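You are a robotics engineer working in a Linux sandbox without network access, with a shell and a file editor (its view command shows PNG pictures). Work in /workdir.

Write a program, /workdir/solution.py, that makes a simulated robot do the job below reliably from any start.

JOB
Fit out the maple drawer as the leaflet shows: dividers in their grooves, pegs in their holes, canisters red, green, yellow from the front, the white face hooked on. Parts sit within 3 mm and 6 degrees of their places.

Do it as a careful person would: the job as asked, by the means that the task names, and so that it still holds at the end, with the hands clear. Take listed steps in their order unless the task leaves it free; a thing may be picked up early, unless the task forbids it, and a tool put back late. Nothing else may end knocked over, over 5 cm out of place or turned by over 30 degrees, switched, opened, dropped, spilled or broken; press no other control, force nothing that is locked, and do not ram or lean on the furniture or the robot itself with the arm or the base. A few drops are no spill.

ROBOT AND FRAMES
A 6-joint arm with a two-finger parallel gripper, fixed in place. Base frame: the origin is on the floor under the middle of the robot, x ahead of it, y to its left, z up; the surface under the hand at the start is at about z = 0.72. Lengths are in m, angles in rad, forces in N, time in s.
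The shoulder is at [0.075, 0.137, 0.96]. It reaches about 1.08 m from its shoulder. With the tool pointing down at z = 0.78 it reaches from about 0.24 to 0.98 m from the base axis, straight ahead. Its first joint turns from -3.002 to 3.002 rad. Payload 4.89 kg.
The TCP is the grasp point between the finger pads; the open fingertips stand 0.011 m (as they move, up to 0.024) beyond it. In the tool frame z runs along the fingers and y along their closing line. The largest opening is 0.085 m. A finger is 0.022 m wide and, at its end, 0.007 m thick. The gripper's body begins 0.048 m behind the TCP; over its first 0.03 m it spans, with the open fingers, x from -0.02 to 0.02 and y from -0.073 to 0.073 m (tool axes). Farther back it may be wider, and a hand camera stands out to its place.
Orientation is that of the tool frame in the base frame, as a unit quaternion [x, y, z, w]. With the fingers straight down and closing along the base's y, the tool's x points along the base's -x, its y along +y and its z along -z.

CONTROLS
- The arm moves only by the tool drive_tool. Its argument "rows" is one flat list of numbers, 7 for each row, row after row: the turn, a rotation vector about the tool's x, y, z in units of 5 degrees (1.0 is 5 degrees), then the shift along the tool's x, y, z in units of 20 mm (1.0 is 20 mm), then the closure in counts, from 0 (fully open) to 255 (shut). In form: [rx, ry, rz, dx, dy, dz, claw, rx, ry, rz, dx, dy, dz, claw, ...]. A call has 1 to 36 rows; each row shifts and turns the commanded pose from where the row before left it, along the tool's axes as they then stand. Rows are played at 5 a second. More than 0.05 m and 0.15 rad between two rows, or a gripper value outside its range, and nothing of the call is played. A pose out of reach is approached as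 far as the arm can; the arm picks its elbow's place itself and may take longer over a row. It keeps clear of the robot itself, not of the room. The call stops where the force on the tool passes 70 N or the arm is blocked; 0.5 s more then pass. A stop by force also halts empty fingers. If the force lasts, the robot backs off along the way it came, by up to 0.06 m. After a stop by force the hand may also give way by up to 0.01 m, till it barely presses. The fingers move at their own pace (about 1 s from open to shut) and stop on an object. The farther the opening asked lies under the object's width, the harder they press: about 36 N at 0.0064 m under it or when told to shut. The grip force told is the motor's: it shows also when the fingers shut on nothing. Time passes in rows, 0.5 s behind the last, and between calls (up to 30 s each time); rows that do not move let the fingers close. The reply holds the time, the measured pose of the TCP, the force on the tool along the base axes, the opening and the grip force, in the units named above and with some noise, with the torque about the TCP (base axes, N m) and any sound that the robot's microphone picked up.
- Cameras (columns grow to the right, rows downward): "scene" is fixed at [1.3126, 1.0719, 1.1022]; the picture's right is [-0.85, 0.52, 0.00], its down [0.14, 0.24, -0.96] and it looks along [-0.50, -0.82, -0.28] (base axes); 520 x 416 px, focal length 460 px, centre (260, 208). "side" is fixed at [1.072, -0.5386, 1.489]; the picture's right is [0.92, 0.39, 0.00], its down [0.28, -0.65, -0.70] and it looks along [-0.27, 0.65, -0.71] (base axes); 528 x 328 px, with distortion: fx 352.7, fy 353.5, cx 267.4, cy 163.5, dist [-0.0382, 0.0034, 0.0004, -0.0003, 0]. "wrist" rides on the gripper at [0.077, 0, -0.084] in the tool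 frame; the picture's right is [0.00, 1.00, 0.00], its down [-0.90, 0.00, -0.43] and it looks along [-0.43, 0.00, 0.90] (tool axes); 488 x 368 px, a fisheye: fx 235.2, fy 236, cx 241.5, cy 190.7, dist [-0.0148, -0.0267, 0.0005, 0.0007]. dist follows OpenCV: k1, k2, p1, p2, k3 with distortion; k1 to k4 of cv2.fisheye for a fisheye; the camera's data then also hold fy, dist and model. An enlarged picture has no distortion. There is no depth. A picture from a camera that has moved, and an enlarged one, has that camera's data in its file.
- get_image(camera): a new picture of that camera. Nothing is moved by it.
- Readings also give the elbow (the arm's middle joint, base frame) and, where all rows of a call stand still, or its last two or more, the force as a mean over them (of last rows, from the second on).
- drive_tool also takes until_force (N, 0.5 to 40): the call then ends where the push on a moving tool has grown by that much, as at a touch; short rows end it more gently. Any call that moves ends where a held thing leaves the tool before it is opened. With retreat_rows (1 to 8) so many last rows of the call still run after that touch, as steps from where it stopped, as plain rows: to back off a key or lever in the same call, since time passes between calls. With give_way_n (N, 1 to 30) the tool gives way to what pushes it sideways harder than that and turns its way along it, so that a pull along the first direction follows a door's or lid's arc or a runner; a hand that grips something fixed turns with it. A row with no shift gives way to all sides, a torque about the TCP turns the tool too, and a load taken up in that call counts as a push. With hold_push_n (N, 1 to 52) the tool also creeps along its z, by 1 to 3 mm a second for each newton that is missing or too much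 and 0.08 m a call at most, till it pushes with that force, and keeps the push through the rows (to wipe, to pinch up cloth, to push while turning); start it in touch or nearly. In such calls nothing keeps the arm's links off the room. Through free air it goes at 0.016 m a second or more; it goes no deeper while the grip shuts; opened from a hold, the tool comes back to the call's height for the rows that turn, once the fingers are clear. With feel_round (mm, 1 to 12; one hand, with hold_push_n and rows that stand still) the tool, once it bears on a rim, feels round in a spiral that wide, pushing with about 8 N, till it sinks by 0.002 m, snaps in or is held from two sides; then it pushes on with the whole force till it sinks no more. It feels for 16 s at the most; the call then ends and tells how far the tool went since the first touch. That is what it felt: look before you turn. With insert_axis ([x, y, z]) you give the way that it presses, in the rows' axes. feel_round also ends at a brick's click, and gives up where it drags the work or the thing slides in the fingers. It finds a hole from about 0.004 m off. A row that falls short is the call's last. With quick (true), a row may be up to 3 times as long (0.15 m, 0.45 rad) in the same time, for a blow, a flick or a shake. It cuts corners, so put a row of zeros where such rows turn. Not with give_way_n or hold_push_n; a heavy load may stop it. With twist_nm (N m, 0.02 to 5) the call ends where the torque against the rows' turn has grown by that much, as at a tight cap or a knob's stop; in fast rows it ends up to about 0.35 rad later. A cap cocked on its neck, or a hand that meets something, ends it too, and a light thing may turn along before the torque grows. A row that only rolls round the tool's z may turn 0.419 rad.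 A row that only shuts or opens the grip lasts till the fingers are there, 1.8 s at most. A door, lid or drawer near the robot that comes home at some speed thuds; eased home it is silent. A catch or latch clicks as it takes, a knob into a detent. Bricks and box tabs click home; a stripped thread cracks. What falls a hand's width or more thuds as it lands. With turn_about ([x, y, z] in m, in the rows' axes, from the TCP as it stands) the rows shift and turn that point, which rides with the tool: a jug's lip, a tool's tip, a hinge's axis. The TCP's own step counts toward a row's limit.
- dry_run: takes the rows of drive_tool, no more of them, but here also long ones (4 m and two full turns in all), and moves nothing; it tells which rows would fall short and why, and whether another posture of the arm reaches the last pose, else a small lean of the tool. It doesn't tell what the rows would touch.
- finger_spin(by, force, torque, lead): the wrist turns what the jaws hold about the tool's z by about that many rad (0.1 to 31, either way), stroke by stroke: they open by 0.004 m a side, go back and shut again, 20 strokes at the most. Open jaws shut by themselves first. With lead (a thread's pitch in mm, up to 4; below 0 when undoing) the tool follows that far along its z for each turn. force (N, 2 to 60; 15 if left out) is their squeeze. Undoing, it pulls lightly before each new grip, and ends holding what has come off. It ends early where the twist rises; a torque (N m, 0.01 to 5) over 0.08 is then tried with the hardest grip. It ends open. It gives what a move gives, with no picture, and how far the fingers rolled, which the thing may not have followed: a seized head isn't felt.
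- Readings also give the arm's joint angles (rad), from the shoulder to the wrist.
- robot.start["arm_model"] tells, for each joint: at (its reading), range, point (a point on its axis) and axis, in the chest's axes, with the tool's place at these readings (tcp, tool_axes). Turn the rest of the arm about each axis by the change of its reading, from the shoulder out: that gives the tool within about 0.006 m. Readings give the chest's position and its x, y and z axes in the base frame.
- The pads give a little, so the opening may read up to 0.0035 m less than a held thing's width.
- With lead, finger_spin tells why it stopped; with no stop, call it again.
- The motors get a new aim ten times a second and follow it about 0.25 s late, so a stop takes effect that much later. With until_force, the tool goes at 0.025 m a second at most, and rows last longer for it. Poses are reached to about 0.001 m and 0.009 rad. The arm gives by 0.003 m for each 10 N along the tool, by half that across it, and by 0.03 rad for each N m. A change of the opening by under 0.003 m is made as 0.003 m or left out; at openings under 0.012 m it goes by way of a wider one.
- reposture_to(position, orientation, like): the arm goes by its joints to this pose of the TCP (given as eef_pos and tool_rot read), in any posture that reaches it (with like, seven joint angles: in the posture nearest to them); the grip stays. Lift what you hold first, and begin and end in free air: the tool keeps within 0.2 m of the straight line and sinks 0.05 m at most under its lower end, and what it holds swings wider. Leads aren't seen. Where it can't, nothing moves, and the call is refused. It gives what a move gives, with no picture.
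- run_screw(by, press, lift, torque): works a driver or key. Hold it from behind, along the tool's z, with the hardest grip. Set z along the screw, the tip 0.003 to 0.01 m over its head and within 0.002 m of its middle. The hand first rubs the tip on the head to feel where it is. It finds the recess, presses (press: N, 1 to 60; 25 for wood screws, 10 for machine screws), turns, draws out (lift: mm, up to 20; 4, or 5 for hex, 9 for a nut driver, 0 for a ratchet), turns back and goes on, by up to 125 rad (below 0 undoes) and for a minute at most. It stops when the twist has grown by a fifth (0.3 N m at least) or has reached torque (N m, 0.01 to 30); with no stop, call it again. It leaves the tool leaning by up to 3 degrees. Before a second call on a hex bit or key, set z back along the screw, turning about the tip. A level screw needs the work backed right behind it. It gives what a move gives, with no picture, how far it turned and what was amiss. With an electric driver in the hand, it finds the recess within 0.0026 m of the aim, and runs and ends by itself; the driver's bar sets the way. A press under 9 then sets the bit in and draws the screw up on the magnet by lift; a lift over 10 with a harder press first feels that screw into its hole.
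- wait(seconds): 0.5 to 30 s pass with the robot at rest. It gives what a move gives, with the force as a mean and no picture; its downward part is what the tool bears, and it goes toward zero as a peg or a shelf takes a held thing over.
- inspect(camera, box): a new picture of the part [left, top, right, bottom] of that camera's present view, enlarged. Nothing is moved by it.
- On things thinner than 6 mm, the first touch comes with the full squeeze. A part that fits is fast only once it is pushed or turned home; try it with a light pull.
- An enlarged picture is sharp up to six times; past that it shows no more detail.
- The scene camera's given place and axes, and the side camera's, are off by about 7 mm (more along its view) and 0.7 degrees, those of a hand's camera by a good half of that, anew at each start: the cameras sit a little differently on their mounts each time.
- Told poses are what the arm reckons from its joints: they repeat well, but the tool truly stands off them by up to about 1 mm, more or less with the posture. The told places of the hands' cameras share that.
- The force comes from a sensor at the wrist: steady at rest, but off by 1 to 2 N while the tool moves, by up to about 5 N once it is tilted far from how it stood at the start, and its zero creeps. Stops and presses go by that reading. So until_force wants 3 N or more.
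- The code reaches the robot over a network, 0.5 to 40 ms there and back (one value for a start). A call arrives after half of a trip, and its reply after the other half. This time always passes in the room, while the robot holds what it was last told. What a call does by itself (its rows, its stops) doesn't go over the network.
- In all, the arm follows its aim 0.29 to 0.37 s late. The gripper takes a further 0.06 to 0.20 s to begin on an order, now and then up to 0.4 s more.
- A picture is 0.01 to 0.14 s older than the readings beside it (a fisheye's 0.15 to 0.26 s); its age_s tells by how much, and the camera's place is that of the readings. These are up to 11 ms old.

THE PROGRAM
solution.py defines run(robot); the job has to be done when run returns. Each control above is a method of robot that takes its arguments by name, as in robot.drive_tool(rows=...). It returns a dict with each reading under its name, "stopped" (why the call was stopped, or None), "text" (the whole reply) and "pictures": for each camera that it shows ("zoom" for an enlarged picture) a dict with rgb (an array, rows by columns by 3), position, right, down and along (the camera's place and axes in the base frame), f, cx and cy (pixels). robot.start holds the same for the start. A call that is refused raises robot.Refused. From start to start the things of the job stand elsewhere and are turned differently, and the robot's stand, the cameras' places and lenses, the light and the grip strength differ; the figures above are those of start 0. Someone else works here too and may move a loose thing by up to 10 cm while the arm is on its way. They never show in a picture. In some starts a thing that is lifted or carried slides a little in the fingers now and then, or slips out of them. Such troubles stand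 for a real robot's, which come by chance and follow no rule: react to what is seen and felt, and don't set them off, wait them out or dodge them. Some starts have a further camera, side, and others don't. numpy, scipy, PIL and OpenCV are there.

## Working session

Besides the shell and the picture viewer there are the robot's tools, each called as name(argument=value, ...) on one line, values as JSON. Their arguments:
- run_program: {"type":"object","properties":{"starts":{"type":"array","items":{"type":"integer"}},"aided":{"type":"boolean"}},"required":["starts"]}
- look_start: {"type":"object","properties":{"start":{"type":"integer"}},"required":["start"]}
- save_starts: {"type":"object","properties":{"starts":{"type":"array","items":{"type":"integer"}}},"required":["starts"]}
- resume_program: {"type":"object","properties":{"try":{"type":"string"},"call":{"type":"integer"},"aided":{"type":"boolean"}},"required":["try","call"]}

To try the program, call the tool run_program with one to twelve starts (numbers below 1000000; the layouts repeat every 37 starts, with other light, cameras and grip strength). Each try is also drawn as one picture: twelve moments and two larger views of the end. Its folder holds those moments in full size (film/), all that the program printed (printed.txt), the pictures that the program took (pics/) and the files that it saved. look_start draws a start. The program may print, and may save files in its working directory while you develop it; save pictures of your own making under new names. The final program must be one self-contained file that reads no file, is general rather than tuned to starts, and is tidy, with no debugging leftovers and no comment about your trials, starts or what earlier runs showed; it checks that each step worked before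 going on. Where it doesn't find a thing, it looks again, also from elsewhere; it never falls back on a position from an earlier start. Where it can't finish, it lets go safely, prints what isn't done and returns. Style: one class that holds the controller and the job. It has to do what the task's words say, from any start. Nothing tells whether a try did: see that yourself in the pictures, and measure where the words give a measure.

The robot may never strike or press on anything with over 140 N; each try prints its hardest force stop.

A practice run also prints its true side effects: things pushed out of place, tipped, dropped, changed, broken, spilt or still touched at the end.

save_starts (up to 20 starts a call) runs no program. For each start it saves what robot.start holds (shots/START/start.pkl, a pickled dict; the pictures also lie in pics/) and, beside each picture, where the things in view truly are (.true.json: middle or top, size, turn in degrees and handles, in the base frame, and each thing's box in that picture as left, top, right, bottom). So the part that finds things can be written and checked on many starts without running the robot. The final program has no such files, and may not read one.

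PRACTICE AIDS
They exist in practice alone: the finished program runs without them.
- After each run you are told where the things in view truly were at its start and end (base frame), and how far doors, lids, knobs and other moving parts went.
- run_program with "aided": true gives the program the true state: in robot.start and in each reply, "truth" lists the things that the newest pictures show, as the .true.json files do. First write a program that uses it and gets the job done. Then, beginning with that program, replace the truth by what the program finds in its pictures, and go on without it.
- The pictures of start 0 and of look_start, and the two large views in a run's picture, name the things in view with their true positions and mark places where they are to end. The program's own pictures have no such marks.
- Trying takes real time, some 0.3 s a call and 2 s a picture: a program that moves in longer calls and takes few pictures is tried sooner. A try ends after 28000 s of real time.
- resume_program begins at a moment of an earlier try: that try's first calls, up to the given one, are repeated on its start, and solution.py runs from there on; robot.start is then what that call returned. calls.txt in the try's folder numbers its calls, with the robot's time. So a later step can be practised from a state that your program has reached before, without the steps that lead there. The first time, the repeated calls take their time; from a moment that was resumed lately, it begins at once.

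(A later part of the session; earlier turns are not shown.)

```bash
cd /workdir && sed -n 830,1358p src/b_class.py
```

```text
            solid = [point for box in (part.body, *part.model.boxes) for point in corners(box)]
            return shifted(pose, z=-carried(pose, solid)[:, 2].min())

        if part.pose[2, 2] > 0.95:
            return [frame()]
        if part is self.face:
            return [frame(), lying(roll=130)]
        if part.kind == "divider":
            # One that lies flat can be taken by its top edge only where that juts out, as on the drawer's rim.
            return [frame(), shifted(lying(roll=90), z=RIM), lying(roll=90), lying(roll=130)]
        return [frame(), lying(pitch=90), lying(roll=90)]

    def known_table(self):
        """Two corners of the table top as far as things have been seen to stand on it."""
        return np.min(self.ground, 0)[:2] - 30, np.max(self.ground, 0)[:2] + 30

    def table_spots(self, part, here, grasp, rest):
        """Poses on the bare table. Those that are near, take little turning and have room round them come first."""
        low, high = self.known_table()
        cells = np.stack(np.meshgrid(*map(np.arange, low, high - (50, 0), (5, 5)), [TABLE + 3], indexing="ij"), -1)
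        waiting = [(np.add(other.body, [[-45], [45]]), other.pose) for other in self.parts
                   if other is not part and not other.done and other.pose is not None and self.has_strayed(other)]
        space = clearances(cells.reshape(-1, 3), self.things(but=part) + self.leaflet_obstacles() + waiting)
        space, centres = np.pad(space.reshape(cells.shape[:2]), 1), cells[::4, ::4].reshape(-1, 3)[:, :2]
        radii = np.hypot(*(centres - self.base[:2]).T)
        centres = centres[(radii > 430) & (radii < 885)]
        swings = np.degrees(np.arctan2(*(centres - self.base[:2]).T[::-1])) - self.bearing(here)
        outline = lattice(*((low, high, int((high - low) / 25) + 2) for low, high in zip(*part.body)))
        options, unturned = [], heading(here @ grasp) - heading(rest @ grasp)
        for turn in range(-180, 180, 20):
            points = centres[:, None] + carried(frame(yaw=unturned + turn) @ rest, outline)[:, :2]
            rows, columns = np.clip(((points - low) / 5).round().astype(int) + 1, 0, np.subtract(space.shape, 1)).T
            room = space[rows, columns].min(0)
            costs = np.hypot(*(centres - here[:2, 3]).T) + 1.5 * abs(turn - swings / 2) + 4 * np.maximum(60 - room, 0)
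            options += [(cost, *centre, unturned + turn) for cost, centre in zip(costs[room > 22], centres[room > 22])]
        options.sort()
        for index in np.unique((np.linspace(0, 1, 200, endpoint=False) ** 3 * len(options)).astype(int))[:len(options)]:
            _, x, y, yaw = options[index]
            yield frame(x, y, TABLE, yaw) @ rest

    def spots(self, part, here, grasp, rest):
        """Poses in which a part that is held so can be left at rest and taken again, the best first."""
        def can_return(tool):
            return (self.room(shifted(tool, z=15), hand_beads(85), obstacles) > 4
                    and self.room(tool, hand_beads(85), self.leaflet_obstacles()) > 12)

        if rest[2, 3] > RIM and part.kind == "divider":
            found = [self.drawer @ frame(yaw=yaw) @ frame(x, -156) @ rest for yaw in (0, 180) for x in (0, -30, 30)]
        else:
            found = self.table_spots(part, here, grasp, rest)
        obstacles, hand = self.obstacles(but=part), hand_beads(self.release_width(part, grasp))
        lean = twist(np.r_[0, 0, part.size[2], 0.6 * np.cross((0, 0, 1), rest[2, :3])])
        for spot in found:
            tools = spot @ grasp, hover_over(spot @ grasp), shifted(spot @ grasp, z=70)
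            again = (spot @ lean @ grip_at(0, 0, yaw=yaw) for yaw in (0, 180))
            if (all(self.room(tool, hand, obstacles) > 1 for tool in tools)
                    and (rest[2, 2] < -0.5 or any(map(can_return, again)))):
                yield spot

    def set_down(self, part, rest):
        """Leaves the held part at rest, or else back where it was taken, or else on what is right under it."""
        here = self.pose_of(part)
        for spot in [*islice(self.spots(part, here, self.grasp, rest), 12), part.pose]:
            path = self.route(self.aim, shifted(spot @ self.grasp, z=self.sag()))
            if path:
                self.glide(path)
                break
        else:
            spot = shifted(here, z=TABLE - carried(here, corners(part.body))[:, 2].min())
        self.drive([shifted(spot @ self.grasp, z=-3)], pace=3, until_force=4)
        as_meant = path and self.pose_of(part)[2, 3] < spot[2, 3] + 15
        pose = spot if path else self.pose_of(part)
        self.let_go(part, pose, hover_over(self.aim), self.release_width(part, self.grasp))
        if not as_meant or abs(spot[2, :3]).max() < 0.99:
            self.lose(part)

    def would_help(self, part, *changes):
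        """Whether there would be a way to take a part with these (part, pose) changes."""
        before = [(other, other.pose) for other, _ in changes]
        for other, pose in changes:
            other.pose = pose
        choice = self.way_to_take(part)
        for other, pose in before:
            other.pose = pose
        return choice is not None

    def drags(self, part):
        """Poses of the shut fingers on top of a part, each with a shift that both are free to make, the least first."""
        obstacles, hand, (low, high) = self.obstacles(but=part), hand_beads(0), self.known_table()
        solid = np.concatenate([moved_beads(part.pose, box_beads(box)) for box in (part.body, *part.model.boxes)])
        middle, tools = carried(part.pose, middle_of(part.model)), []
        length_way = max(part.size) * part.pose[:2, np.argmax(part.size)]
        for spot in (middle[:2] + share * length_way for share in (0, 0.3, -0.3)):
            top = solid[np.hypot(*(solid[:, :2] - spot).T) < 12, 2].max()
            tools += [frame(*spot, top, toward, lean) @ frame(z=25, yaw=self.bearing(part.pose) - toward + yaw) @ DOWN
                      for lean in (0, 15, 28, 40) for toward in range(0, 360 if lean else 1, 45)
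                      for yaw in (0, 30, -30, 60, -60, 90, -90, 135, -135)]
        tools = [tool for tool in tools if min(self.room(shifted(tool, z=z), hand, obstacles) for z in (0, 25)) > 2]
        sunk = min(gap(solid, obstacles), 0) - 1.5
        ways = [frame(yaw=heading(self.drawer) + angle)[:2, 0] for angle in range(0, 360, 15)]
        for length in (15, 35, 70, 110, 150):
            steps = np.linspace(0, length, length // 7 + 2)
            ways = [way for way in ways if (low < middle[:2] + length * way).all()
                    and (middle[:2] + length * way < high - (60, 20)).all()
                    and all(gap(solid + (*step * way, 0, 0), obstacles) > sunk for step in steps)]
            for way in sorted(ways, key=lambda way: self.random.random())[:8]:
                tool = next((tool for tool in tools if all(self.room(shifted(tool, *step * way), hand, obstacles) > 2
                                                           for step in steps[::-2])), None)
                if tool is not None:
                    yield tool, length * way

    def drag(self, part, tool, shift):
        """Draws a part along under the shut fingers, following it down if it sinks."""
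        self.aim_fingers(0)
        self.travel(shifted(tool, z=25))
        self.lose(part)
        free, count, lowest = self.force, int(np.linalg.norm(shift) / 20) + 1, max(tool[2, 3] - 24, TABLE + 24)
        for step in range(1, count + 1):
            if not self.pressed(free):
                self.drive([shifted(self.aim, z=lowest - self.aim[2, 3])], pace=3, until_force=3)
                self.drive([shifted(self.aim, z=-2.5)], still=2)
            if not self.drive([shifted(self.aim, *shift / count)], pace=5, still=2, until_force=15):
                break
        part.trail.append(shifted(part.trail[-1], *shift * step / count))
        self.glide([shifted(self.aim, z=25)], pace=12)

    def make_room(self, part):
        """For a part that there is no way to take: moves it, a part that waits next to it, or the leaflet."""
        body = moved_beads(part.pose, box_beads(part.body))
        gaps = [(gap(body, [(other.body, other.pose)]), other) for other in self.parts
                if other is not part and not other.done and other.pose is not None]
        near = [other for distance, other in sorted(gaps, key=lambda item: item[0]) if distance < 60]
        if near and self.has_strayed(part) and self.would_help(part, *((other, None) for other in near)):
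            for other in near:
                choice = self.choose(other, self.grips, None if other.model is part.model else frame())
                if choice:
                    return self.take(other, choice)
        drags = list(self.drags(part)) if self.has_strayed(part) else []
        for tool, shift in drags:
            if self.would_help(part, (part, shifted(part.pose, *shift))):
                return self.drag(part, tool, shift)
        aside = self.leaflet_aside(part)
        if aside is not None:
            return self.move_leaflet(aside)
        if not drags:
            raise RuntimeError(f"there is no way to grip the {part.name}")
        return self.drag(part, *drags[self.random.integers(len(drags))])

    def leaflet_path(self, goal):
        """The leaflet's way to a place: back, along the table, and forward. None if something is in it."""
        back = min(self.leaflet[0, 3], goal[0, 3])
        path = [shifted(pose, x=back - pose[0, 3]) for pose in (self.leaflet, goal)] + [goal]
        stand, things = box_beads(((-96, -210, 0), (98, 210, 6))), self.things()
        needed = min(14.0, gap(moved_beads(self.leaflet, stand), things) - 2,
                     gap(moved_beads(self.leaflet_home, stand), things) - 2)
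        steps = [step for one, other in zip([self.leaflet] + path, path) for step in between(one, other, 8)]
        return path if all(gap(moved_beads(step, stand), things) > needed for step in steps) else None

    def leaflet_aside(self, part):
        """The nearest place for the leaflet that leaves the arm room to take the part, if there is one."""
        def helps(pose):
            self.leaflet = pose
            choice, self.leaflet = self.way_to_take(part), here
            return choice is not None

        here = self.leaflet
        for along in range(160, 401, 40) if helps(shifted(here, z=2000)) else ():
            goals = (shifted(self.leaflet_home, -back, -along) for back in range(0, 121, 10))
            goal = next((goal for goal in goals if self.leaflet_path(goal)), None)
            if (goal is not None and goal[1, 3] < here[1, 3] - 25 and helps(shifted(goal, y=40))
                    and self.leaflet_grip(self.leaflet_path(goal)) is not None):
                return goal
        return None

    def leaflet_grip(self, path):
        """A grip on the leaflet's top edge that the arm can follow along the path."""
        steps = [step for one, other in zip([self.leaflet] + path, path) for step in between(one, other, 6)]
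        for lean, y, turn in product((0, 25, -25), (0, 60, 120, -60, 170), (90, -90)):
            grip = frame(-55, y, 263, pitch=-30.4) @ frame(z=-8, roll=lean) @ frame(yaw=turn) @ DOWN
            arms = [(arm_beads(self.base, step @ grip @ frame(z=-back)), step) for step in steps for back in (0, 60)]
            if all(arm is not None and gap(arm, [(box, step @ pose) for box, pose in self.LEAFLET_BOXES]) > 25
                   for arm, step in arms):
                return grip
        return None

    def move_leaflet(self, goal):
        """Carries the leaflet to that place, just off the table."""
        for _ in range(5):
            self.search_leaflet()
            distance, angle = apart(self.leaflet, goal)
            if distance < 20 and angle < 6:
                return
            path = self.leaflet_path(goal)
            grip = path and self.leaflet_grip(path)
            if grip is None:
                break
            self.aim_fingers(50)
            self.travel(self.leaflet @ grip @ frame(z=-60))
            self.drive([self.leaflet @ grip @ frame(z=-42)])
            if self.drive([self.leaflet @ grip], pace=5, until_force=4):
                self.set_fingers(0)
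                lifted = [shifted(pose, z=4) @ grip for pose in [self.leaflet] + path]
                self.drive(lifted + [goal @ grip], pace=14, still=1)
                self.leaflet = levelled(self.tool @ inv(grip))
            self.set_fingers(50)
            self.drive([self.aim @ frame(z=-60)], pace=20)
        raise RuntimeError("the leaflet could not be moved")

    # ------------------------------------------------------- putting them in

    def stages(self, part):
        """Heights over its place at which a part has to pass something, highest first."""
        if part.kind == "divider":
            return (RIM - FLOOR,) if part.size[0] > 200 else (RIM - FLOOR, 45, 22.5)
        return {"peg": (11,), "canister": (RIM - FLOOR - 4, 42), "face": (19,)}[part.kind]

    def over_place(self, part, way, height, out=0.0):
        """A part's pose at a height over its place. way is a turn, and a lean about the front rim."""
        turn, lean = way
        hinge = frame(106, 0, RIM, pitch=-lean) @ frame(out - 106, 0, height - RIM)
        return self.drawer @ hinge @ part.place @ frame(yaw=turn)

    def release_height(self, part, grip):
        """How high over its place the face is let go, so that the fingers stay off the rim."""
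        if part is not self.face:
            return 0.0
        tips = carried(part.place @ grip, [(x, 0, 24) for x in (-11, 11)])
        return max(RIM + 2 - tips[:, 2].min(), 0.0)

    def placing(self, part, grip):
        """The way in which a part that is held so can be put in, if there is one."""
        turns = {"peg": (0, 90, -90), "canister": (0, 180)}.get(part.kind, (0,))
        ways = [(turn, lean) for lean in (range(0, 13, 2) if part is self.face else (0,)) for turn in turns]
        ways.sort(key=lambda way: (way[1], (self.over_place(part, way, 0) @ grip)[0, 0]))
        obstacles, hand = self.obstacles(but=part), hand_beads(part.size[1] + 8)
        needed = -2 if self.held else 0
        for way in ways:
            out = 11 * (part is self.face)
            places = ((self.release_height(part, grip), 0), (self.stages(part)[0] + 14, out),
                      (RIM - part.place[2, 3] + 16, out))
            if all(self.room(self.over_place(part, way, *place) @ grip, hand, obstacles) > needed for place in places):
                return way
        return None

    def round_the_back(self, goal):
        """Stops that keep a peg from passing over the compartments, which are too narrow for the fingers."""
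        (x, y, _), end = carried(inv(self.drawer), self.aim[:3, 3]), inv(self.drawer) @ goal
        if self.held.kind != "peg" or y > 40 or abs(x) < 112 and y > -162:
            return []
        places = [(-150, -200)] * bool(x > -130) + [(-150, end[1, 3])]
        return [self.drawer @ shifted(end, *(place - end[:2, 3])) for place in places]

    def level(self, part):
        """Presses the held part on the rim, which sets it level and tells how deep it is held."""
        self.travel(shifted(self.drawer @ part.ledge @ self.grasp, z=self.sag() + 5))
        self.track_drawer()
        stand, free = self.drawer @ part.ledge, self.force
        if not self.drive([stand @ self.grasp @ frame(z=-15)], pace=5, until_force=4):
            sunk = self.pose_of(part)[2, 3] - stand[2, 3]
            if sunk > 55:
                self.rest = frame()
                self.glide([shifted(self.aim, z=15)])
                raise RuntimeError(f"the {part.name} has swung down in the fingers")
            # It hangs down by its longer end, which is drawn back up by wiping along the rim.
            self.press(8, 5, shifted(self.aim, *stand[:3, 0] * np.clip(self.grasp[0, 3] / 10, -1, 1) * sunk))
        self.press(13, 14)
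        held, pads = self.pose_of(part), frame(*self.grasp[:3, 3])
        grasp = pads @ frame(pitch=-np.degrees(np.arcsin(held[2, 0]))) @ inv(pads) @ self.grasp
        height = (self.tool @ inv(grasp))[2, 3] - stand[2, 3] + 0.5
        bore = self.force[2] - free[2] > 6 and -12 < height < 30
        if bore:
            self.grasp = shifted(grasp, z=height)
        slack = self.grasp[2, 3] - part.size[2]
        if bore and slack > 8:
            self.grip_deeper(part, slack)
            bore = False
        self.glide([shifted(self.aim, z=20)])
        return bore

    def grip_deeper(self, part, depth):
        """Takes a new hold of a part that stands on the rim, the fingers staying close round it."""
        self.aim, self.held = self.tool, None
        self.set_fingers(part.size[1] + 6)
        self.drive([shifted(self.aim, z=-depth)], pace=5)
        self.set_fingers(0)
        self.held, self.grasp = part, shifted(self.grasp, z=-depth)

    def sight(self, part):
        """Looks at the held part and at the drawer, to tell how they stand to each other."""
        length, width, top = part.size
        held = self.pose_of(part)
        if part.ledge is not None:
            end = max(-length / 2 - 10, -137)
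            points = corners(((end, -18, top), (self.grasp[0, 3], 18, top))) + [(end, 0, 0)]
        else:
            points = corners(((-length / 2 - 14, -width / 2 - 14, -8), (length / 2, width / 2 + 14, top)))
        view = self.look(carried(held, points))
        before = view.tool @ inv(self.grasp)
        if part.ledge is not None:
            spread, pads = (3, 0.5, 0.02, 0.01, 0.01, 0.02), before @ frame(*self.grasp[:3, 3])
            pose = fit([view], part.model, before, spread, reaches=(2, 1), pivot=pads).pose
            pose = slide([view], part.model, pose, 0, 9)
        else:
            spread, pads = (0.7, 0.3, 4, 0.03, 2, 0 if part.kind == "peg" else 0.05), view.tool
            pose = slide([view], part.model, before @ frame(z=-8), 2, 12)
        found = fit([view], part.model, pose, spread, reaches=(2, 1, 0.5, 0.5), pivot=pads)
        if found.quality > 0.3:
            self.grasp = inv(found.pose) @ view.tool
            if part.kind == "divider":
                self.skews.append(-self.grasp[1, 3])
        self.track_drawer()

    def pressed(self, free):
        """Whether the held part bears on something, against the readings in free air."""
        return self.force[2] - free[2] > 2.0

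    def wiggle(self, pose, radius):
        """Circles outward round a pose, sinking a little, and comes back to the middle."""
        angles = np.arange(1, 8 * int(np.ceil(radius / 0.7)) + 1) * np.pi / 4
        shares = angles / angles[-1]
        sizes = np.minimum(radius, 0.6 + radius * shares)
        path = [shifted(pose, *step) for step in zip(sizes * np.cos(angles), sizes * np.sin(angles), -2 * shares)]
        self.drive(path + [shifted(pose, z=-2)], still=3)

    def put_in(self, part):
        """Lowers the held part into its place and lets go. Tells whether it went as deep as it should."""
        out = 8.0 if part is self.face else 0.0
        hover = self.stages(part)[0] + {"divider": 6, "peg": 6, "canister": 9, "face": 12}[part.kind]
        clear = max(hover, RIM - part.place[2, 3] + 14)

        def tool_at(height, out=0.0):
            return self.over_place(part, way, height, out) @ self.grasp

        for attempt in range(5):
            if part.ledge is not None and not self.level(part):
                continue
            way = self.placing(part, self.grasp)
            if way is None:
                break
            # A divider's end shows best beyond the rim, against the table.
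            above = self.over_place(part, way, clear, out) @ frame(-34 * (part.kind == "divider")) @ self.grasp
            free = self.force
            self.travel(above, self.round_the_back(above))
            if part.ledge is not None and self.pressed(free):
                self.glide([shifted(self.aim, z=20)])
                continue
            self.sight(part)
            self.glide([tool_at(clear, out), tool_at(hover, out)])
            if clear > hover + 20:
                self.sight(part)
            if out:
                self.drive([tool_at(hover - 3)], pace=3, still=3)
            if self.pass_stages(part, tool_at, 1.4 + 0.5 * attempt):
                lowest = self.release_height(part, self.grasp)
                self.drive([tool_at(lowest - (0 if out else 3))], pace=5, still=2, until_force=14)
                short = self.tool[2, 3] - tool_at(lowest)[2, 3]
                if short < min(self.stages(part)[-1] / 2.5, 10):
                    self.let_go(part, self.over_place(part, (way[0], 0), 0), tool_at(max(hover, 45)))
                    return abs(short) < 2
            self.glide([tool_at(hover), tool_at(clear + 10, out)], pace=12)
        self.rest = frame()
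        raise RuntimeError(f"the {part.name} did not go in")

    def pass_stages(self, part, tool_at, radius):
        """Goes a little past each narrow place, and feels for the way where the part bears on an edge."""
        free = self.force
        # A long divider that bears on one end tips in the fingers with too little force to be felt.
        unfelt = part in self.dividers[:3]
        for height in self.stages(part):
            self.drive([tool_at(height + 2.5), tool_at(height - 3)], pace=7, still=0 if unfelt else 3)
            if unfelt or self.pressed(free):
                self.wiggle(tool_at(height - 3), radius)
                if self.pressed(free):
                    return False
        return True

    def let_go(self, part, pose, above, opening=None):
        self.held, part.pose = None, pose
        part.trail.append(pose)
        self.set_fingers(opening or self.opening + 9)
        self.glide([above], pace=30)

    def feel_height(self, part):
        """Presses on a part with the shut fingers. Tells how far it stands above its place.

        A face that stands high is rubbed along the wall and toward it, till its hooks drop into their notches.
        """
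        def height():
            return carried(self.tool, (0, 0, 24))[2] - touch[2, 3]

        top = (-22 if part in self.dividers[3:] else 0, 0, part.size[2])
        tips = grip_at(top[0], top[2] - 3)
        way = self.placing(part, tips)
        if way is None:
            raise RuntimeError(f"the {part.name} can't be felt")
        touch = rigid(carried(self.drawer @ part.place, top), (self.over_place(part, way, 0) @ tips)[:3, :3])
        self.aim_fingers(0)
        self.travel(touch @ frame(z=-48))
        self.press(8, 14)
        for stroke in self.FACE_STROKES if part is self.face else ():
            if height() > 2.5:
                self.press(10, 6, *(self.aim @ frame(*step) for step in stroke), self.aim)
        found = height()
        self.glide([touch @ frame(z=-48)])
        return found

    # ------------------------------------------------------------- the job

    def shows_in_place(self, part):
        """Whether a picture from here shows the part where it was put."""
        view = self.look_round(part.pose, part.size[0] / 2 + 12, part.size[1] / 2 + 12, part.size[2])
        spread = (1.5, 1.5, 0.3, 0.05, 0.05, 0 if part.kind == "peg" else 1.5)
        found = fit([view], part.model, part.pose, spread, reaches=(3, 1.5, 0.7, 0.5), blockers=self.blockers(part))
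        distance, angle = apart(found.pose, part.pose)
        return found.quality > 0.4 and distance < 3 and angle < 5

    def is_seated(self, part, went_deep):
        """Checks a part that was just put in: by sight, and by touch where that leaves a doubt."""
        if part is self.face:
            return abs(self.feel_height(part)) < 2.5
        if self.shows_in_place(part) and (went_deep or part.kind == "canister"):
            return True
        return part.kind != "canister" and abs(self.feel_height(part)) < 2

    def straighten(self, peg):
        """Draws a peg upright if it leans in its hole. Tells whether it then stands as it should."""
        home, top = peg.pose, carried(peg.pose, (0, 0, peg.size[2]))
        for _ in range(4):
            self.view_from(top, 170, heading(self.drawer), 5)
            view = self.look_round(frame(*top), 42, 42, 0)
            if peg_top(view, top, 1.5)[0] > 0.7:
                return True
            shown, shift = peg_top(view, top, 28)
            if shown < 0.6:
                break
            tools = [frame(*top[:2] + 0.85 * shift, top[2] + 25, self.bearing(home) + yaw) @ DOWN
                     for yaw in (0, 45, -45, 90, -90)]
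            room = partial(self.room, hand=hand_beads(0), obstacles=self.obstacles(but=peg))
            try:
                self.drag(peg, max(tools, key=room), -shift)
            finally:
                peg.pose = home
        return abs(self.feel_height(peg)) < 2

    def look_over(self, part):
        """Checks that a part is still where it was put."""
        if part.kind == "peg":
            part.done = self.straighten(part)
        else:
            self.view_from(carried(part.pose, (0, 0, part.size[2])), 170, heading(self.drawer), 5)
            part.done = self.shows_in_place(part)
        if not part.done:
            self.lose(part)

    def take_stock(self):
        """Backs away upward after a bump, and looks where the leaflet stands now."""
        self.rise(max(TABLE + 380 - self.aim[2, 3], 0), pace=20)
        self.search_leaflet()
        self.just_bumped = False

    def work_on(self, part):
        """Takes the next step that a part needs, which may be with another that is in its way."""
        held, lost = self.held, [other for other in self.parts if other.pose is None and other.trail]
        if self.leaflet_home is None:
            self.survey()
        elif self.just_bumped:
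            self.take_stock()
        elif held and self.rest is not None:
            self.set_down(held, self.rest)
        elif held:
            held.done = self.is_seated(held, self.put_in(held))
            if not held.done:
                self.lose(held)
        elif part.done:
            self.look_over(part)
        elif lost or part.pose is None:
            self.locate(lost[0] if lost else part)
        elif choice := self.way_to_take(part):
            self.take(part, choice)
        else:
            self.make_room(part)

    def fit_part(self, part):
        self.setbacks = 0
        for _ in range(60):
            if self.setbacks > 6 or self.bumps > 2:
                break
            try:
                self.work_on(part)
            except (RuntimeError, ValueError, self.robot.Refused) as trouble:
                print(f"{part.name}: {trouble}")
                self.setbacks += 1
                if self.held and self.rest is None and self.setbacks % 3 == 0:
                    self.rest = frame()
            if part.done:
                break
        return part.done

    def complete(self, part):
        """Fits a part. If it fell, also mends what it may have knocked, and then tries again if need be."""
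        earlier = [other for other in self.pegs + self.canisters if other.done]
        self.fit_part(part)
        if self.held or not part.fell:
            return part.done
        return all(map(self.fit_part, earlier)) and (part.done or self.fit_part(part))

    def tidy_up(self):
        if self.just_bumped and self.leaflet_home is not None:
            self.take_stock()
        if self.held:
            self.set_down(self.held, frame() if self.rest is None else self.rest)
        if self.leaflet_home is not None and apart(self.leaflet, self.leaflet_home)[0] > 20:
            self.move_leaflet(self.leaflet_home)

    def run(self):
        for part in self.parts:
            if not part.done and not self.complete(part):
                break
        for step in (self.tidy_up, partial(self.rise, 100)):
            try:
                step()
            except RuntimeError as trouble:
                print(trouble)
        missing = [part.name for part in self.parts if not part.done]
        print("Not done: " + ", ".join(missing) if missing else "The drawer is fitted out.")


def run(robot):
    DrawerFitter(robot).run()
```

```bash
cd /workdir && cat build.py && cat lay.py | head -40 && ls shots | tr '\n' ' ' && ls runs | tail -20 | tr '\n' ' '
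```

```text
import sys,pickle,zlib,base64
"""build.py [dev|planX.py] [RUN CALL]"""
src=open('/workdir/src/a_geometry.py').read()+open('/workdir/src/b_class.py').read()
if len(sys.argv)>1:
    src+=open('/workdir/src/z_dev.py').read()+('\ndef PLAN(job): job.run()\n' if sys.argv[1]=='dev' else '\n'+open(sys.argv[1]).read())
if len(sys.argv)>2:
    st=pickle.load(open(f'/workdir/runs/{sys.argv[2]}/states.pkl','rb'))[int(sys.argv[3])]
    src+='\nRESUME = (%s, %r)\n'%(sys.argv[3],base64.b64encode(zlib.compress(st)))
open('/workdir/solution.py','w').write(src); compile(src,'solution.py','exec')
from devlib import *
import glob
def things(i):
    T={}
    for f in sorted(glob.glob(f'/workdir/shots/{i}/pics/*.true.json')):
        for t in json.load(open(f))['things']: T[(t['name'],tuple(t['centre']))]=t
    return list(T.values())
def layout(i):
    L={}
    for t in things(i): L.setdefault(t['name'],[]).append((np.array(t['centre'])*1000,t['yaw'],t['size']))
    return L
if __name__=='__main__':
  for i in range(37):
    L=layout(i); o='%2d'%i
    for n,k in (('maple drawer box','D'),('leaflet','L'),('white drawer face','F'),('red canister','r'),('green canister','g'),('yellow canister','y')):
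        if n in L:
            c,y,s=L[n][0]; o+=' %s(%3.0f,%4.0f,%4.0f)'%(k,c[0],c[1],y)+('%4.0f'%np.hypot(c[0]-60,c[1]) if k in 'rgyF' else '')
        else: o+=' %s ?'%k
    P=np.mean([c for c,_,_ in L.get('walnut cup peg',[])],0); R=[c for n in L if 'divider' in n and 'rack' not in n for c,_,_ in L[n]]; R=np.mean(R,0)
    print(o,'P(%3.0f,%4.0f) R(%3.0f,%4.0f)'%(*P[:2],*R[:2]))
  print({n for i in range(37) for n in layout(i)})
0 1 10 11 12 13 14 15 16 17 18 19 2 20 21 22 23 24 25 26 27 28 29 3 30 31 32 33 34 35 36 4 5 6 7 8 9 043_start60 044_start60 045_start60 046_start108 046_start110 046_start111 046_start112 046_start114 046_start119 046_start120 046_start122 046_start124 046_start126 046_start127 046_start130 047_start108 048_start108 049_start108 050_start108 051_start108 
```

```bash
cd /workdir && cat mock.py && cat src/z_dev.py
```

```text
"""kinematic mock of the robot: runs the real planning code with known poses"""
from devlib import *
import lay, copy, warnings, phys, traceback
warnings.simplefilter('ignore')
exec(open('/workdir/src/b_class.py').read())
DR=pickle.load(open('/workdir/drawers.pkl','rb'))
class R: pass
class Drop(Exception): pass
class Mock(DrawerFitter):
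    near=False
    def say(self,*a): self.notes.append(' '.join(map(str,a)))
    def true_obstacles(self,but):
        found=[(p.body,self.truth[p.name]) for p in self.parts if p is not but and p is not self.held and p.kind!='peg']
        found+=[(((-7,-7,0),(7,7,66)),self.truth[p.name]) for p in self.pegs if p is not but and p is not self.held]
        return found+self.fixtures()+self.leaflet_obstacles()+[(self.TABLE_BOX,frame(z=TABLE))]
    def play(self,rows,**o):
        for row in rows:
            to=self.tool@rigid(20*np.array(row[3:6]),Rotation.from_rotvec(5*np.array(row[:3]),degrees=True).as_matrix())
            want=85.3-.335*row[6]
            if self.held and self.watch is not None and not o and apart(self.tool,to)[0]>.01: self.watch.append((self.tool,to,self.grasp))
            if self.checking and apart(self.tool,to)[0]>.01:
                hand=np.r_[hand_beads(self.opening),self.load()] if self.held else hand_beads(self.opening)
                for t in between(self.tool,to,3):
                    g=self.room(t,hand,self.true_obstacles(self.target if self.near else None))
                    if g<self.worst[0]-.01 and not o and not (self.held and self.step=='take'): self.worst=(g,self.step)
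            self.tool=to
            if not self.held: self.opening=max(min(want,85),0)
        self.tool=self.aim
        return True
    def set_fingers(self,opening):
        self.aim_fingers(opening); self.opening=opening
        if opening==0 and self.choice is not None: self.opening=self.width_of(self.target,self.choice.grasp)
    def take(self,part,choice):
        self.choice,self.target,self.step,self.near=choice,part,'take',False
        self.say(('take' if choice.rest is None else 'hold')+('' if part is self.main else '*'),'c%.0f s%.0f o%.0f'%(choice.cost,slant(choice.pose@choice.grip),choice.opening)); super().take(part,choice); self.choice=None
    def fit_part(self,part): self.main=part; return super().fit_part(part)
    def make_room(self,part):
        n=len(self.notes)
        try: return super().make_room(part)
        except RuntimeError: self.setbacks+=9; raise
    def check_place(self,part):
        if self.is_hidden(part): self.say("hidden",part.name)
        self.near=True; return 0
    def set_down(self,part,rest):
        self.step='set'; super().set_down(part,rest); self.truth[part.name]=P=phys.settle(part,part.trail[-1],self.true_obstacles(part)) if part.pose is None else part.pose
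        self.say('set',np.round(carried(inv(self.drawer)@P,(0,0,part.size[2]/2))),'up%.1f'%P[2,2])
    def locate(self,part):
        self.step='look'; self.near=False; P=self.truth[part.name]; part.pose=P; part.slot=None
        if part.kind=='peg': part.pose=P@frame(yaw=np.degrees(np.arctan2(P[2,1],P[2,0])))
        part.done=self.is_in_place(part); self.aim_fingers(85)
        if self.checking: self.views_round(carried(P,middle_of(part.model)),170+.4*max(part.size),lambda:0)
    def move_leaflet(self,goal):
        if self.leaflet_grip(self.leaflet_path(goal)) is None: raise RuntimeError('leaflet')
        self.say('leaflet',np.round((goal-self.leaflet)[:2,3])); self.leaflet=goal; self.aim=self.tool=self.within_reach(self.leaflet@frame(220,0,520,pitch=20)@DOWN)
    def level(self,part):
        self.travel(shifted(self.drawer@part.ledge@self.grasp,z=self.sag()+5)); self.aim=self.tool=shifted(self.drawer@part.ledge@self.grasp,z=14); return True
    def sight(self,part): pass
    def pressed(self,free): return False
    def pass_stages(self,*a): self.watch=None; return True
    def put_in(self,part):
        self.step='put'; r=super().put_in(part); self.truth[part.name]=part.pose; return True
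    def is_seated(self,*a): return True
    def drag(self,part,tool,shift):
        self.step='drag'; self.aim_fingers(0); self.travel(shifted(tool,z=25)); self.lose(part); self.aim=self.tool=shifted(tool,*shift,25)
        P=self.truth[part.name]
        for k in range(3): P=phys.settle(part,shifted(P,*shift/3,.5),self.true_obstacles(part))
        self.truth[part.name]=P; part.trail.append(P); self.say('drag',np.round(shift))
def setup(i):
    r=R(); r.start=pickle.load(open(f'/workdir/shots/{i}/start.pkl','rb')); j=Mock(r); L=lay.layout(i); j.robot=None; j.fisheye=None
    j.drawer=DR[i]
    if 'leaflet' in L: c,y,_=L['leaflet'][0]; j.leaflet=frame(c[0],c[1],TABLE,y-90)
    else:
        best=[]
        for cam in ('side','scene'):
            if cam in r.start['pictures']:
                v=mkview(r.start['pictures'][cam]); v.tool=frame(z=5000); best.append(scan(v,j.leaflet_model,j.drawer@frame(-325,0),120,12,count=1)[0])
        j.leaflet=max(best,key=lambda b:b[0])[1]
    j.leaflet_home=j.leaflet; j.ground=[carried(j.leaflet,(-60,0,0)),*carried(j.drawer,corners(j.DRAWER_BOXES[1]))]
    for p in j.canisters: c,y,_=L[p.name][0]; j.note(p,frame(c[0],c[1],TABLE,y-90))
    c,y,_=L['white drawer face'][0]; j.note(j.face,frame(c[0],c[1],TABLE+6,y+180))
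    P=np.mean([c for c,_,_ in L.get('walnut cup peg',[])],0); j.holders['peg']=frame(P[0],P[1],TABLE,L['walnut cup peg'][0][1]-90)
    Rk=np.mean([c for n in L if 'divider' in n and 'rack' not in n for c,_,_ in L[n]],0); j.holders['divider']=frame(Rk[0],Rk[1],TABLE,L['long plain divider'][0][1]-90)
    j.ground+= [q for k in ('peg','divider') for q in carried(j.holders[k],corners(j.HOLDER_BOXES[k][0]))]
    for p in j.dividers+j.pegs: p.pose=j.holders[p.kind]@p.slot
    j.truth={p.name:p.pose for p in j.parts}; j.aim=j.tool=j.drawer@frame(0,-200,300)@DOWN
    j.notes=[]; j.watch=None; j.checking=False; j.worst=(99,''); j.choice=j.target=None; j.step=''
    return j
def layouts():
    import os
    if not os.path.exists('/workdir/layouts.pkl'): pickle.dump([{k:v for k,v in vars(setup(i)).items() if k in ('drawer','leaflet','ground','holders','truth','base','mount')} for i in range(37)],open('/workdir/layouts.pkl','wb'))
    return pickle.load(open('/workdir/layouts.pkl','rb'))
START=pickle.load(open('/workdir/shots/0/start.pkl','rb'))
def fresh(i,k=0):
    """layout i with the first k parts done"""
    r=R(); r.start=START; j=Mock(r); j.fisheye=None; j.robot=SimpleNamespace(Refused=KeyError); vars(j).update(copy.deepcopy(layouts()[i])); j.leaflet_home=j.leaflet
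    for n,p in enumerate(j.parts):
        if n<k: p.done=True; j.truth[p.name]=j.drawer@p.place
        p.pose=j.truth[p.name]
    j.aim=j.tool=j.drawer@frame(-20,0,260)@DOWN; j.notes=[]; j.watch=None; j.checking=False; j.worst=(99,''); j.choice=j.target=None; j.step=''
    return j
def quiet(j,f,*a):
    import io,contextlib; s=io.StringIO()
    with contextlib.redirect_stdout(s): r=f(*a)
    for l in dict.fromkeys(s.getvalue().split('\n')[:-1]): j.say('!',l.split(': ')[-1])
    return r
if __name__=='__main__':
    for i in [int(a) for a in sys.argv[1:]] or range(37):
        t=time.process_time(); j=fresh(i); j.checking=True
        ok=all(quiet(j,j.fit_part,p) for p in j.parts); print(i,ok,'worst %.0f %s'%j.worst,[n for n in j.notes if not n.startswith('take')],'%.0fs'%(time.process_time()-t),flush=True)


# ======== development hooks ========
import pickle, time, traceback, warnings; warnings.simplefilter('ignore')
LOG = []; STATES = {}; RESUME = None
def _show(P):
    e = Rotation.from_matrix(P[:3, :3]).as_euler('ZYX', degrees=True); return '(%.2f %.2f %.2f|%.2f %.2f %.2f)' % (*P[:3, 3], *e)
def _slim(v):
    return {k: x for k, x in vars(v).items() if k != 'image'}
_fit = fit
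def fit(views, model, pose, spread, *a, **k):
    k = {**dict(zip(('reaches', 'blockers', 'pivot'), a)), **k}
    r = _fit(views, model, pose, spread, **k)
    if QUIET: return r
    LOG.append(dict(kind='fit', views=[_slim(v) for v in views], model=vars(model), pose=pose, spread=spread, k=k, out=r.pose, quality=r.quality))
    if VERBOSE: print('    fit', model.colour, [v.n for v in views], 'q%.2f' % r.quality, _show(r.pose), 'd', _show(inv(pose) @ r.pose))
    return r
_scan = scan
def scan(view, model, around, reach, turns, count=3):
    r = _scan(view, model, around, reach, turns, count)
    LOG.append(dict(kind='scan', views=[_slim(view)], model=vars(model), pose=around, reach=reach, turns=turns, out=r[0][1], all=r))
    if VERBOSE: print('    scan', model.colour, view.n, [round(s, 2) for s, _ in r], _show(r[0][1]))
    return r
VERBOSE = True; QUIET = False
_hunt, _rwu = hunt, right_way_up
def hunt(views, model, *a):
    global QUIET; QUIET = True; t = time.process_time(); r = _hunt(views, model, *a); QUIET = False
    LOG.append(dict(kind='hunt', views=[_slim(v) for v in views], model=vars(model), args=a, out=r[0][1], all=r, k={'blockers': as_blockers(a[2] + a[3])}))
    print('  hunt', [v.n for v in views], [round(s, 2) for s, _ in r[:4]], _show(r[0][1]), '%.0fs' % (time.process_time() - t)); return r
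def right_way_up(views, model, pose, blockers):
    global QUIET; QUIET = True; r = _rwu(views, model, pose, blockers); QUIET = False
    LOG.append(dict(kind='flip', views=[_slim(v) for v in views], model=vars(model), pose=pose, out=r.pose, quality=r.quality, k={'blockers': blockers}))
    print('  flip q%.2f' % r.quality, _show(r.pose)); return r
_pt = peg_top
def peg_top(view, point, reach):
    r = _pt(view, point, reach); print('  peg_top', view.n, reach, r); return r
class Spy:
    def __init__(s, robot): s.robot, s.start, s.Refused, s.n, s.t, s.truth = robot, robot.start, robot.Refused, 0, robot.start['time'], robot.start.get('truth')
    def __getattr__(s, name):
        def call(**k):
            r = getattr(s.robot, name)(**k); s.n += 1; s.t = r.get('time', s.t)
            if r.get('truth'): s.truth = r['truth']
            if name == 'inspect': s.pic = r['pictures']['zoom']
            elif 'eef_pos' in r:
                print('  #%d t%.1f %s%s' % (s.n, s.t, name if name != 'drive_tool' else '%dr' % (len(k['rows']) // 7), ''.join(' %s=%s' % i for i in k.items() if i[0] != 'rows')), np.round(np.array(r['eef_pos']) * 1000, 1), 'F', r.get('mean force', r['contact_force']), 'T', r['torque'], 'w%.1f' % (1000 * r['gripper_width']), (r['stopped'] or '')[:70], *[l for l in r['text'].split('\n') if 'sound' in l or 'heard' in l or 'felt' in l])
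            return r
        return call
def _wrap(name):
    f = getattr(DrawerFitter, name)
    def g(self, *a, **k):
        if name in ('fit_part', 'find_strayed', 'make_room'):
            STATES[self.robot.n] = pickle.dumps({k: v for k, v in vars(self).items() if k not in ('robot', 'play')}); print('STATE', self.robot.n)
        print('>', name, *[x.name for x in a if hasattr(x, 'name')], 't%.0f' % self.robot.t); r = f(self, *a, **k)
        if name in ('sight', 'level'): print('  grasp', _show(self.grasp @ DOWN), 'drawer', _show(self.drawer), r, 'held', _show(self.pose_of(self.held)))
        if name == 'sight' and self.robot.truth:
            t = min(self.robot.truth, key=lambda t: np.linalg.norm(1000 * np.array(t['centre']) - self.tool[:3, 3])); print('  TRUTH', t['name'], t['centre'], t['yaw'], t['tilt'], t['foot_top_z'])
        if name == 'survey': print('  drawer', _show(self.drawer), 'lens', _show(self.lens), 'leaflet', _show(self.leaflet), 'mount', _show(self.mount))
        if name in ('shows_in_place', 'check_place'): print('  =', r, 'q%.2f' % LOG[-1]['quality'], _show(inv(LOG[-1]['pose']) @ LOG[-1]['out']))
        if name == 'search_leaflet': print('  leaflet', _show(self.leaflet), [(t['centre'], t['yaw']) for t in self.robot.truth or [] if t['name'] == 'leaflet'])
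        if name == 'take': print('  took' if self.held else '  not taken', 'cost %.0f open %.0f slant %.0f' % (a[1].cost, a[1].opening, slant(a[1].pose @ a[1].grip)), 'grip', _show(a[1].grip @ DOWN), 'rest', a[1].rest is not None and _show(a[1].rest))
        if name == 'drag': print('  dragged', _show(a[1]), np.round(a[2]))
        if name == 'set_down': print('  left', _show(a[0].trail[-1]))
        if name in ('study', 'set_down') and self.robot.truth:
            P = a[0].pose if a[0].pose is not None else a[1] if name == 'study' else a[0].trail[-1]; c = carried(P, np.mean(a[0].body, 0))
            ts = [t for t in self.robot.truth if a[0].name.split()[-1] in t['name'] or a[0].kind in t['name']]; ts = [t for t in ts if 'block' not in t['name'] and 'rack' not in t['name'] and 'rest' not in t['name']]
            if ts:
                t = min(ts, key=lambda t: np.linalg.norm(1000 * np.array(t['centre']) - c))
                print('  CHECK', a[0].name, r, 'rel', np.round(carried(inv(self.drawer), c)), 'tilt %.0f' % np.degrees(np.arccos(np.clip(P[2, 2], -1, 1))), '|', t['name'], 'err', np.round(c - 1000 * np.array(t['centre']), 1), 'tilt', t['tilt'])
        return r
    setattr(DrawerFitter, name, g)
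for _n in ('survey', 'locate', 'take', 'put_in', 'sight', 'wiggle', 'level', 'fit_part', 'is_seated', 'let_go', 'make_room', 'drag', 'move_leaflet', 'find_strayed', 'study', 'set_down', 'settle_face', 'grip_deeper', 'search_drawer', 'search_leaflet', 'shows_in_place', 'check_place', 'look_over', 'straighten', 'take_stock'):
    if hasattr(DrawerFitter, _n): _wrap(_n)
_look = DrawerFitter.look
PICS = {}
def _look2(self, *a, **k):
    v = _look(self, *a, **k); v.n = self.robot.n; PICS[v.n] = cv2.imencode('.png', self.robot.pic['rgb'])[1]; return v
DrawerFitter.look = _look2
def run(robot):
    import sys; out = sys.stdout; sys.stdout = open('dev.txt', 'w', buffering=1)
    spy = Spy(robot); t = time.time()
    if RESUME:
        job = DrawerFitter.__new__(DrawerFitter); vars(job).update(pickle.loads(__import__('zlib').decompress(__import__('base64').b64decode(RESUME[1])))); job.robot = spy; job.bumps, job.just_bumped = 0, False; [vars(p).setdefault('fell', False) for p in job.parts]; spy.n = RESUME[0]; DrawerFitter.survey = lambda s: None
    else:
        job = DrawerFitter(spy); job.fisheye = {**job.fisheye, 'rgb': np.zeros_like(job.fisheye['rgb'][:, :, :1])}
    try:
        PLAN(job)
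    except Exception:
        traceback.print_exc(file=__import__('sys').stdout); print('TRUTH', spy.truth)
    pickle.dump((LOG, PICS), open('log.pkl', 'wb')); pickle.dump(STATES, open('states.pkl', 'wb'))
    sys.stdout.close(); sys.stdout = out; print(*[l[:110] for l in open('dev.txt') if l[0] not in ' >S' and not l.startswith('TRUTH')][-6:], sep='')
    print('END t%.0f real %.0f done' % (spy.t, time.time() - t), ''.join('x' if p.done else '-' for p in job.parts))
```

```bash
cd /workdir && export OMP_NUM_THREADS=1 OPENBLAS_NUM_THREADS=1 && python3 lay.py 2>&1 | cut -c1-150; ls runs/046_start112 | head -20
```

```text
 0 D ? L(501, 190,  87) F(730, 500, 177) 836 r(799, 600,  86) 952 g(691, 625,  79) 888 y(906, 640,  80)1061 P(697,-130) R(886,-122)
 1 D ? L(458, 150,  92) F(750, 513, 171) 860 r(769, 640,  71) 955 g(639, 636,  85) 860 y(915, 622,   3)1057 P(672,-130) R(856, -62)
 2 D ? L(566,  35,  92) F(831, 328,-173) 838 r(874, 489,  94) 950 g(777, 444, 111) 843 y(964, 437, 104)1004 P(732,-284) R(914,-206)
 3 D ? L(523, 167,  87) F(848, 315, 173) 849 r(867, 468,  79) 933 g(690, 490, 107) 798 y(997, 457, -92)1043 P(698,-225) R(934,-216)
 4 D ? L(431, 240,  86) F(750, 457,-170) 828 r(767, 571, 123) 909 g(626, 599, 101) 824 y(898, 594,  94)1027 P(596,-127) R(800,-130)
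 5 D ? L ? F(728, 343, 174) 751 r(768, 434,  88) 830 g(637, 474, 150) 747 y(897, 454, 151) 952 P(640,-249) R(829,-257)
 6 D ? L(476,  45,  88) F(780, 309, 179) 784 r(821, 475, 113) 897 g(642, 423, -41) 719 y(963, 402,  68) 988 P(679,-192) R(857,-226)
 7 D ? L ? F(722, 377,-167) 762 r(713, 539,  71) 847 g(474, 507, -66) 655 y(825, 514,  76) 922 P(552,-165) R(749,-183)
 8 D ? L(464, 182,  90) F(732, 476, 179) 824 r(764, 604,  78) 928 g(541, 554,  90) 734 y(920, 581,-154)1038 P(635,-134) R(824, -99)
 9 D ? L(495, 181,  82) F(832, 476,-168) 907 r(812, 639,  72) 987 g(708, 622,  78) 898 y(917, 625, -57)1061 P(713,-136) R(903, -51)
10 D ? L(564, -20,  95) F(841, 331,-173) 848 r(856, 496,  96) 938 g(688, 450,  83) 773 y(975, 441, 175)1016 P(753,-205) R(934,-210)
11 D ? L(519, 120,  91) F(823, 366,-178) 846 r(876, 476,-119) 945 g(686, 479,  82) 788 y(987, 490,  76)1049 P(694,-208) R(927,-251)
12 D ? L ? F(765, 361, 174) 792 r(754, 471, -86) 839 g(583, 471,  69) 704 y(853, 491, 146) 933 P(623,-265) R(801,-219)
13 D ? L(509, 204,  98) F(783, 492, 179) 875 r(818, 591,  46) 961 g(667, 603,  64) 856 y(912, 581,  82)1031 P(706,-100) R(892, -60)
14 D ? L(502, 111,  89) F(822, 414,-173) 867 r(809, 543,  68) 925 g(683, 529, 104) 817 y(944, 528,  61)1030 P(637,-212) R(873,-204)
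15 D ? L ? F(734, 440, 176) 805 r(761, 597,  84) 921 g(596, 568,  87) 781 y(929, 586,  92)1048 P(650,-148) R(852,-174)
16 D ? L(506, 181,  99) F(769, 483,-180) 858 r(812, 569,  76) 943 g(628, 585, 106) 815 y(941, 588,  85)1059 P(674,-169) R(886,-109)
17 D ? L ? F(674, 447,-178) 759 r(728, 597,  54) 896 g(492, 615, -47) 752 y(847, 542, 105) 956 P(570,-106) R(785, -78)
18 D ? L(374,  37,  91) F(732, 325, 174) 746 r(723, 454, 137) 804 g(614, 485,-146) 736 y(836, 493, 136) 919 P(563,-245) R(798,-255)
19 D ? L(545,  32,  93) F(777, 345, 178) 796 r(862, 459, 102) 924 g(700, 495,  82) 809 y(989, 477, -69)1044 P(717,-205) R(911,-210)
20 D ? L ? F(820, 411,-174) 864 r(815, 565,  90) 943 g(689, 557,  40) 840 y(913, 568, 109)1025 P(698, -95) R(891,-173)
21 D ? L(458, 102,  86) F(723, 387, 179) 768 r(759, 493,  58) 855 g(601, 499, -80) 736 y(926, 469,  87) 985 P(636,-219) R(807,-184)
22 D ? L ? F(733, 460, 178) 815 r(799, 575,  89) 936 g(630, 555,  56) 796 y(891, 556,  75)1000 P(662,-117) R(903,-143)
23 D ? L(502,  18,  97) F(776, 342,-168) 793 r(804, 486, 130) 889 g(704, 492,  98) 810 y(911, 473,  69) 974 P(706,-228) R(882,-239)
24 D ? L(473,  65,  87) F(797, 322, 175) 804 r(820, 420,  92) 868 g(649, 477,  54) 758 y(936, 429, 124) 975 P(655,-233) R(891,-209)
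25 D ? L(425, 213,  87) F(735, 390,-180) 780 r(769, 487,  80) 860 g(577, 493, -10) 714 y(910, 501,  72) 987 P(570,-206) R(820,-226)
26 D ? L(417,  76,  94) F(735, 351, 175) 761 r(721, 475,  -6) 814 g(507, 460,-180) 641 y(860, 462,-151) 924 P(590,-173) R(783,-162)
27 D ? L ? F(746, 525,-175) 864 r(752, 684,  92) 973 g(595, 634,  67) 830 y(849, 646, 104)1020 P(630, -55) R(803, -46)
28 D ? L ? F(747, 479, 180) 838 r(751, 571,  83) 896 g(541, 569, -83) 745 y(866, 576,  70) 991 P(662,-188) R(857,-173)
29 D ? L(476, 120,  93) F(783, 407, 178) 830 r(774, 496,  85) 869 g(662, 516,-135) 793 y(888, 550,  86) 994 P(684,-177) R(912,-149)
30 D ? L ? F(734, 475,-168) 825 r(757, 637, 120) 944 g(596, 595, 107) 801 y(856, 590,-112) 991 P(558,  -2) R(830, -77)
31 D ? L(365, 292,  90) F(712, 539,-172) 846 r(704, 665,  77) 926 g(575, 654, -24) 832 y(825, 652, 145)1005 P(571,   8) R(764, -69)
32 D ? L(465, 144,  84) F(746, 474, 168) 834 r(768, 598,  -1) 927 g(640, 609,-131) 841 y(861, 628, 130)1018 P(651,-127) R(817, -88)
33 D ? L(392, 229,  98) F(708, 406,-175) 765 r(721, 529, 152) 847 g(589, 569,  67) 777 y(853, 550,  77) 965 P(520, -98) R(761,-152)
34 D ? L(545, 153,  94) F(862, 347,-179) 874 r(865, 521, 105) 959 g(777, 454, -12) 849 y(996, 494,  74)1058 P(646,-167) R(932,-191)
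35 D ? L(421,  33,  87) F(678, 340, 174) 705 r(717, 446, 103) 794 g(551, 454, -85) 669 y(857, 458,  95) 919 P(597,-233) R(791,-240)
36 D ? L(471, 218,  91) F(815, 483, 175) 896 r(812, 622,  94) 976 g(702, 606, 112) 883 y(917, 615,  68)1055 P(641, -56) R(877,-101)
{'leaflet', 'long notched divider', 'walnut cup peg', 'red canister', 'white tube bulb', 'peg block', 'yellow canister', 'long plain divider', 'green 
calls.txt
dev.txt
film
film.png
log.pkl
pics
printed.txt
solution.py
states.pkl
```

View /workdir/shots/1/pics/000_scene.png

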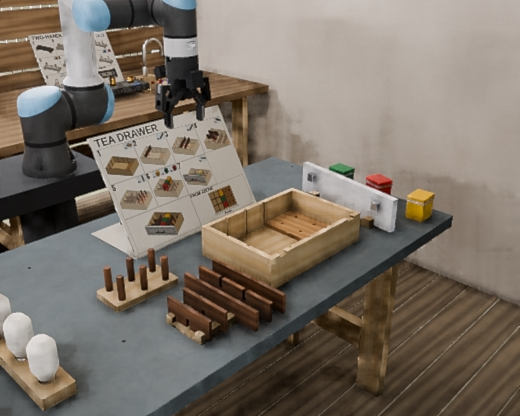

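```bash
cd /workdir && grep -n "fit_part yellow" runs/046_start112/dev.txt | head; n=$(grep -n "fit_part yellow" runs/046_start112/dev.txt | head -1 | cut -d: -f1); sed -n "$n,+45p" runs/046_start112/dev.txt | grep -v "^    " | cut -c1-200
```

```text
541:> fit_part yellow canister t385
863:> fit_part yellow canister t1007
> fit_part yellow canister t385
STATE 262
> make_room yellow canister t385
> move_leaflet t385
> search_leaflet t385
  #263 t390.6 12r [ 667.1  153.  1238.2] F [-0.89, -0.83, 1.3] T [0.09, 0.01, 0.01] w85.3 
  leaflet (457.32 148.45 719.41|2.04 0.00 0.00) []
  #265 t394.9 16r [ 376.   145.3 1026.8] F [-2.88, 0.13, -1.14] T [-0.05, -0.37, -0.04] w50.4 
  #266 t395.8 1r [ 385.   145.1 1011.3] F [-2.6, 0.3, -1.0] T [-0.06, -0.37, -0.05] w50.4 
  #267 t398.2 9r until_force=4 [406.3 145.7 974.6] F [-2.4, -0.3, -1.0] T [0.01, -0.34, -0.02] w50.4 
  #268 t399.8 1r [406.6 146.4 975.4] F [-2.35, 0.48, 0.08] T [-0.07, -0.4, -0.02] w2.9 
  #269 t405.0 23r [407.7 -93.4 975.7] F [-2.1, 0.7, 1.1] T [-0.19, -0.35, -0.25] w2.9 
  #270 t407.0 1r [407.7 -93.4 976. ] F [-2.81, 0.19, -1.44] T [-0.04, -0.4, -0.03] w49.9 
  #271 t408.4 4r [ 377.4  -94.  1025.6] F [-2.6, 0.0, -1.1] T [-0.03, -0.39, -0.05] w49.9 
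> search_leaflet t408
  #272 t412.2 16r [ 680.7  -82.1 1237.7] F [-0.62, 0.01, 1.8] T [0.08, -0.03, 0.0] w85.3 
  leaflet (455.79 -85.12 719.96|2.10 0.00 0.00) []
> take yellow canister t412
  #274 t418.2 22r [884.2 610.9 820. ] F [-2.66, 0.9, -1.02] T [-0.01, -0.48, -0.13] w85.3 
> check_place yellow canister t418
  = 2.1010859114818787 q0.80 (0.86 -0.31 -0.32|1.38 0.08 -0.01)
  #276 t419.2 2r [890.3 611.7 806.7] F [-2.8, 0.4, -1.6] T [-0.02, -0.42, -0.14] w85.3 
  #277 t421.1 6r until_force=5 [901.6 616.5 780.4] F [-3.0, 0.3, -1.1] T [-0.03, -0.41, -0.13] w85.3 
  #278 t423.1 1r [901.3 616.6 780.6] F [-3.42, 0.32, 0.32] T [-0.01, -0.42, -0.16] w69.2 
  #279 t424.2 3r [901.6 616.4 799.3] F [-3.15, 0.27, -2.13] T [-0.05, -0.43, -0.14] w69.2 
  took cost 46 open 85 slant 39 grip (4.64 -14.27 59.00|108.00 -39.00 0.00) rest (0.00 0.00 0.00|0.00 0.00 0.00)
> set_down yellow canister t424
  #280 t426.8 9r [674.3 618.1 802.5] F [-3.91, -0.16, -2.41] T [0.03, -0.43, -0.11] w69.2 
  #281 t429.4 9r until_force=4 [674.5 617.7 780.8] F [-3.0, 0.3, -1.1] T [0.02, -0.44, -0.13] w69.2 stopped in row 9: the force on the tool changed by as much as was aske
```

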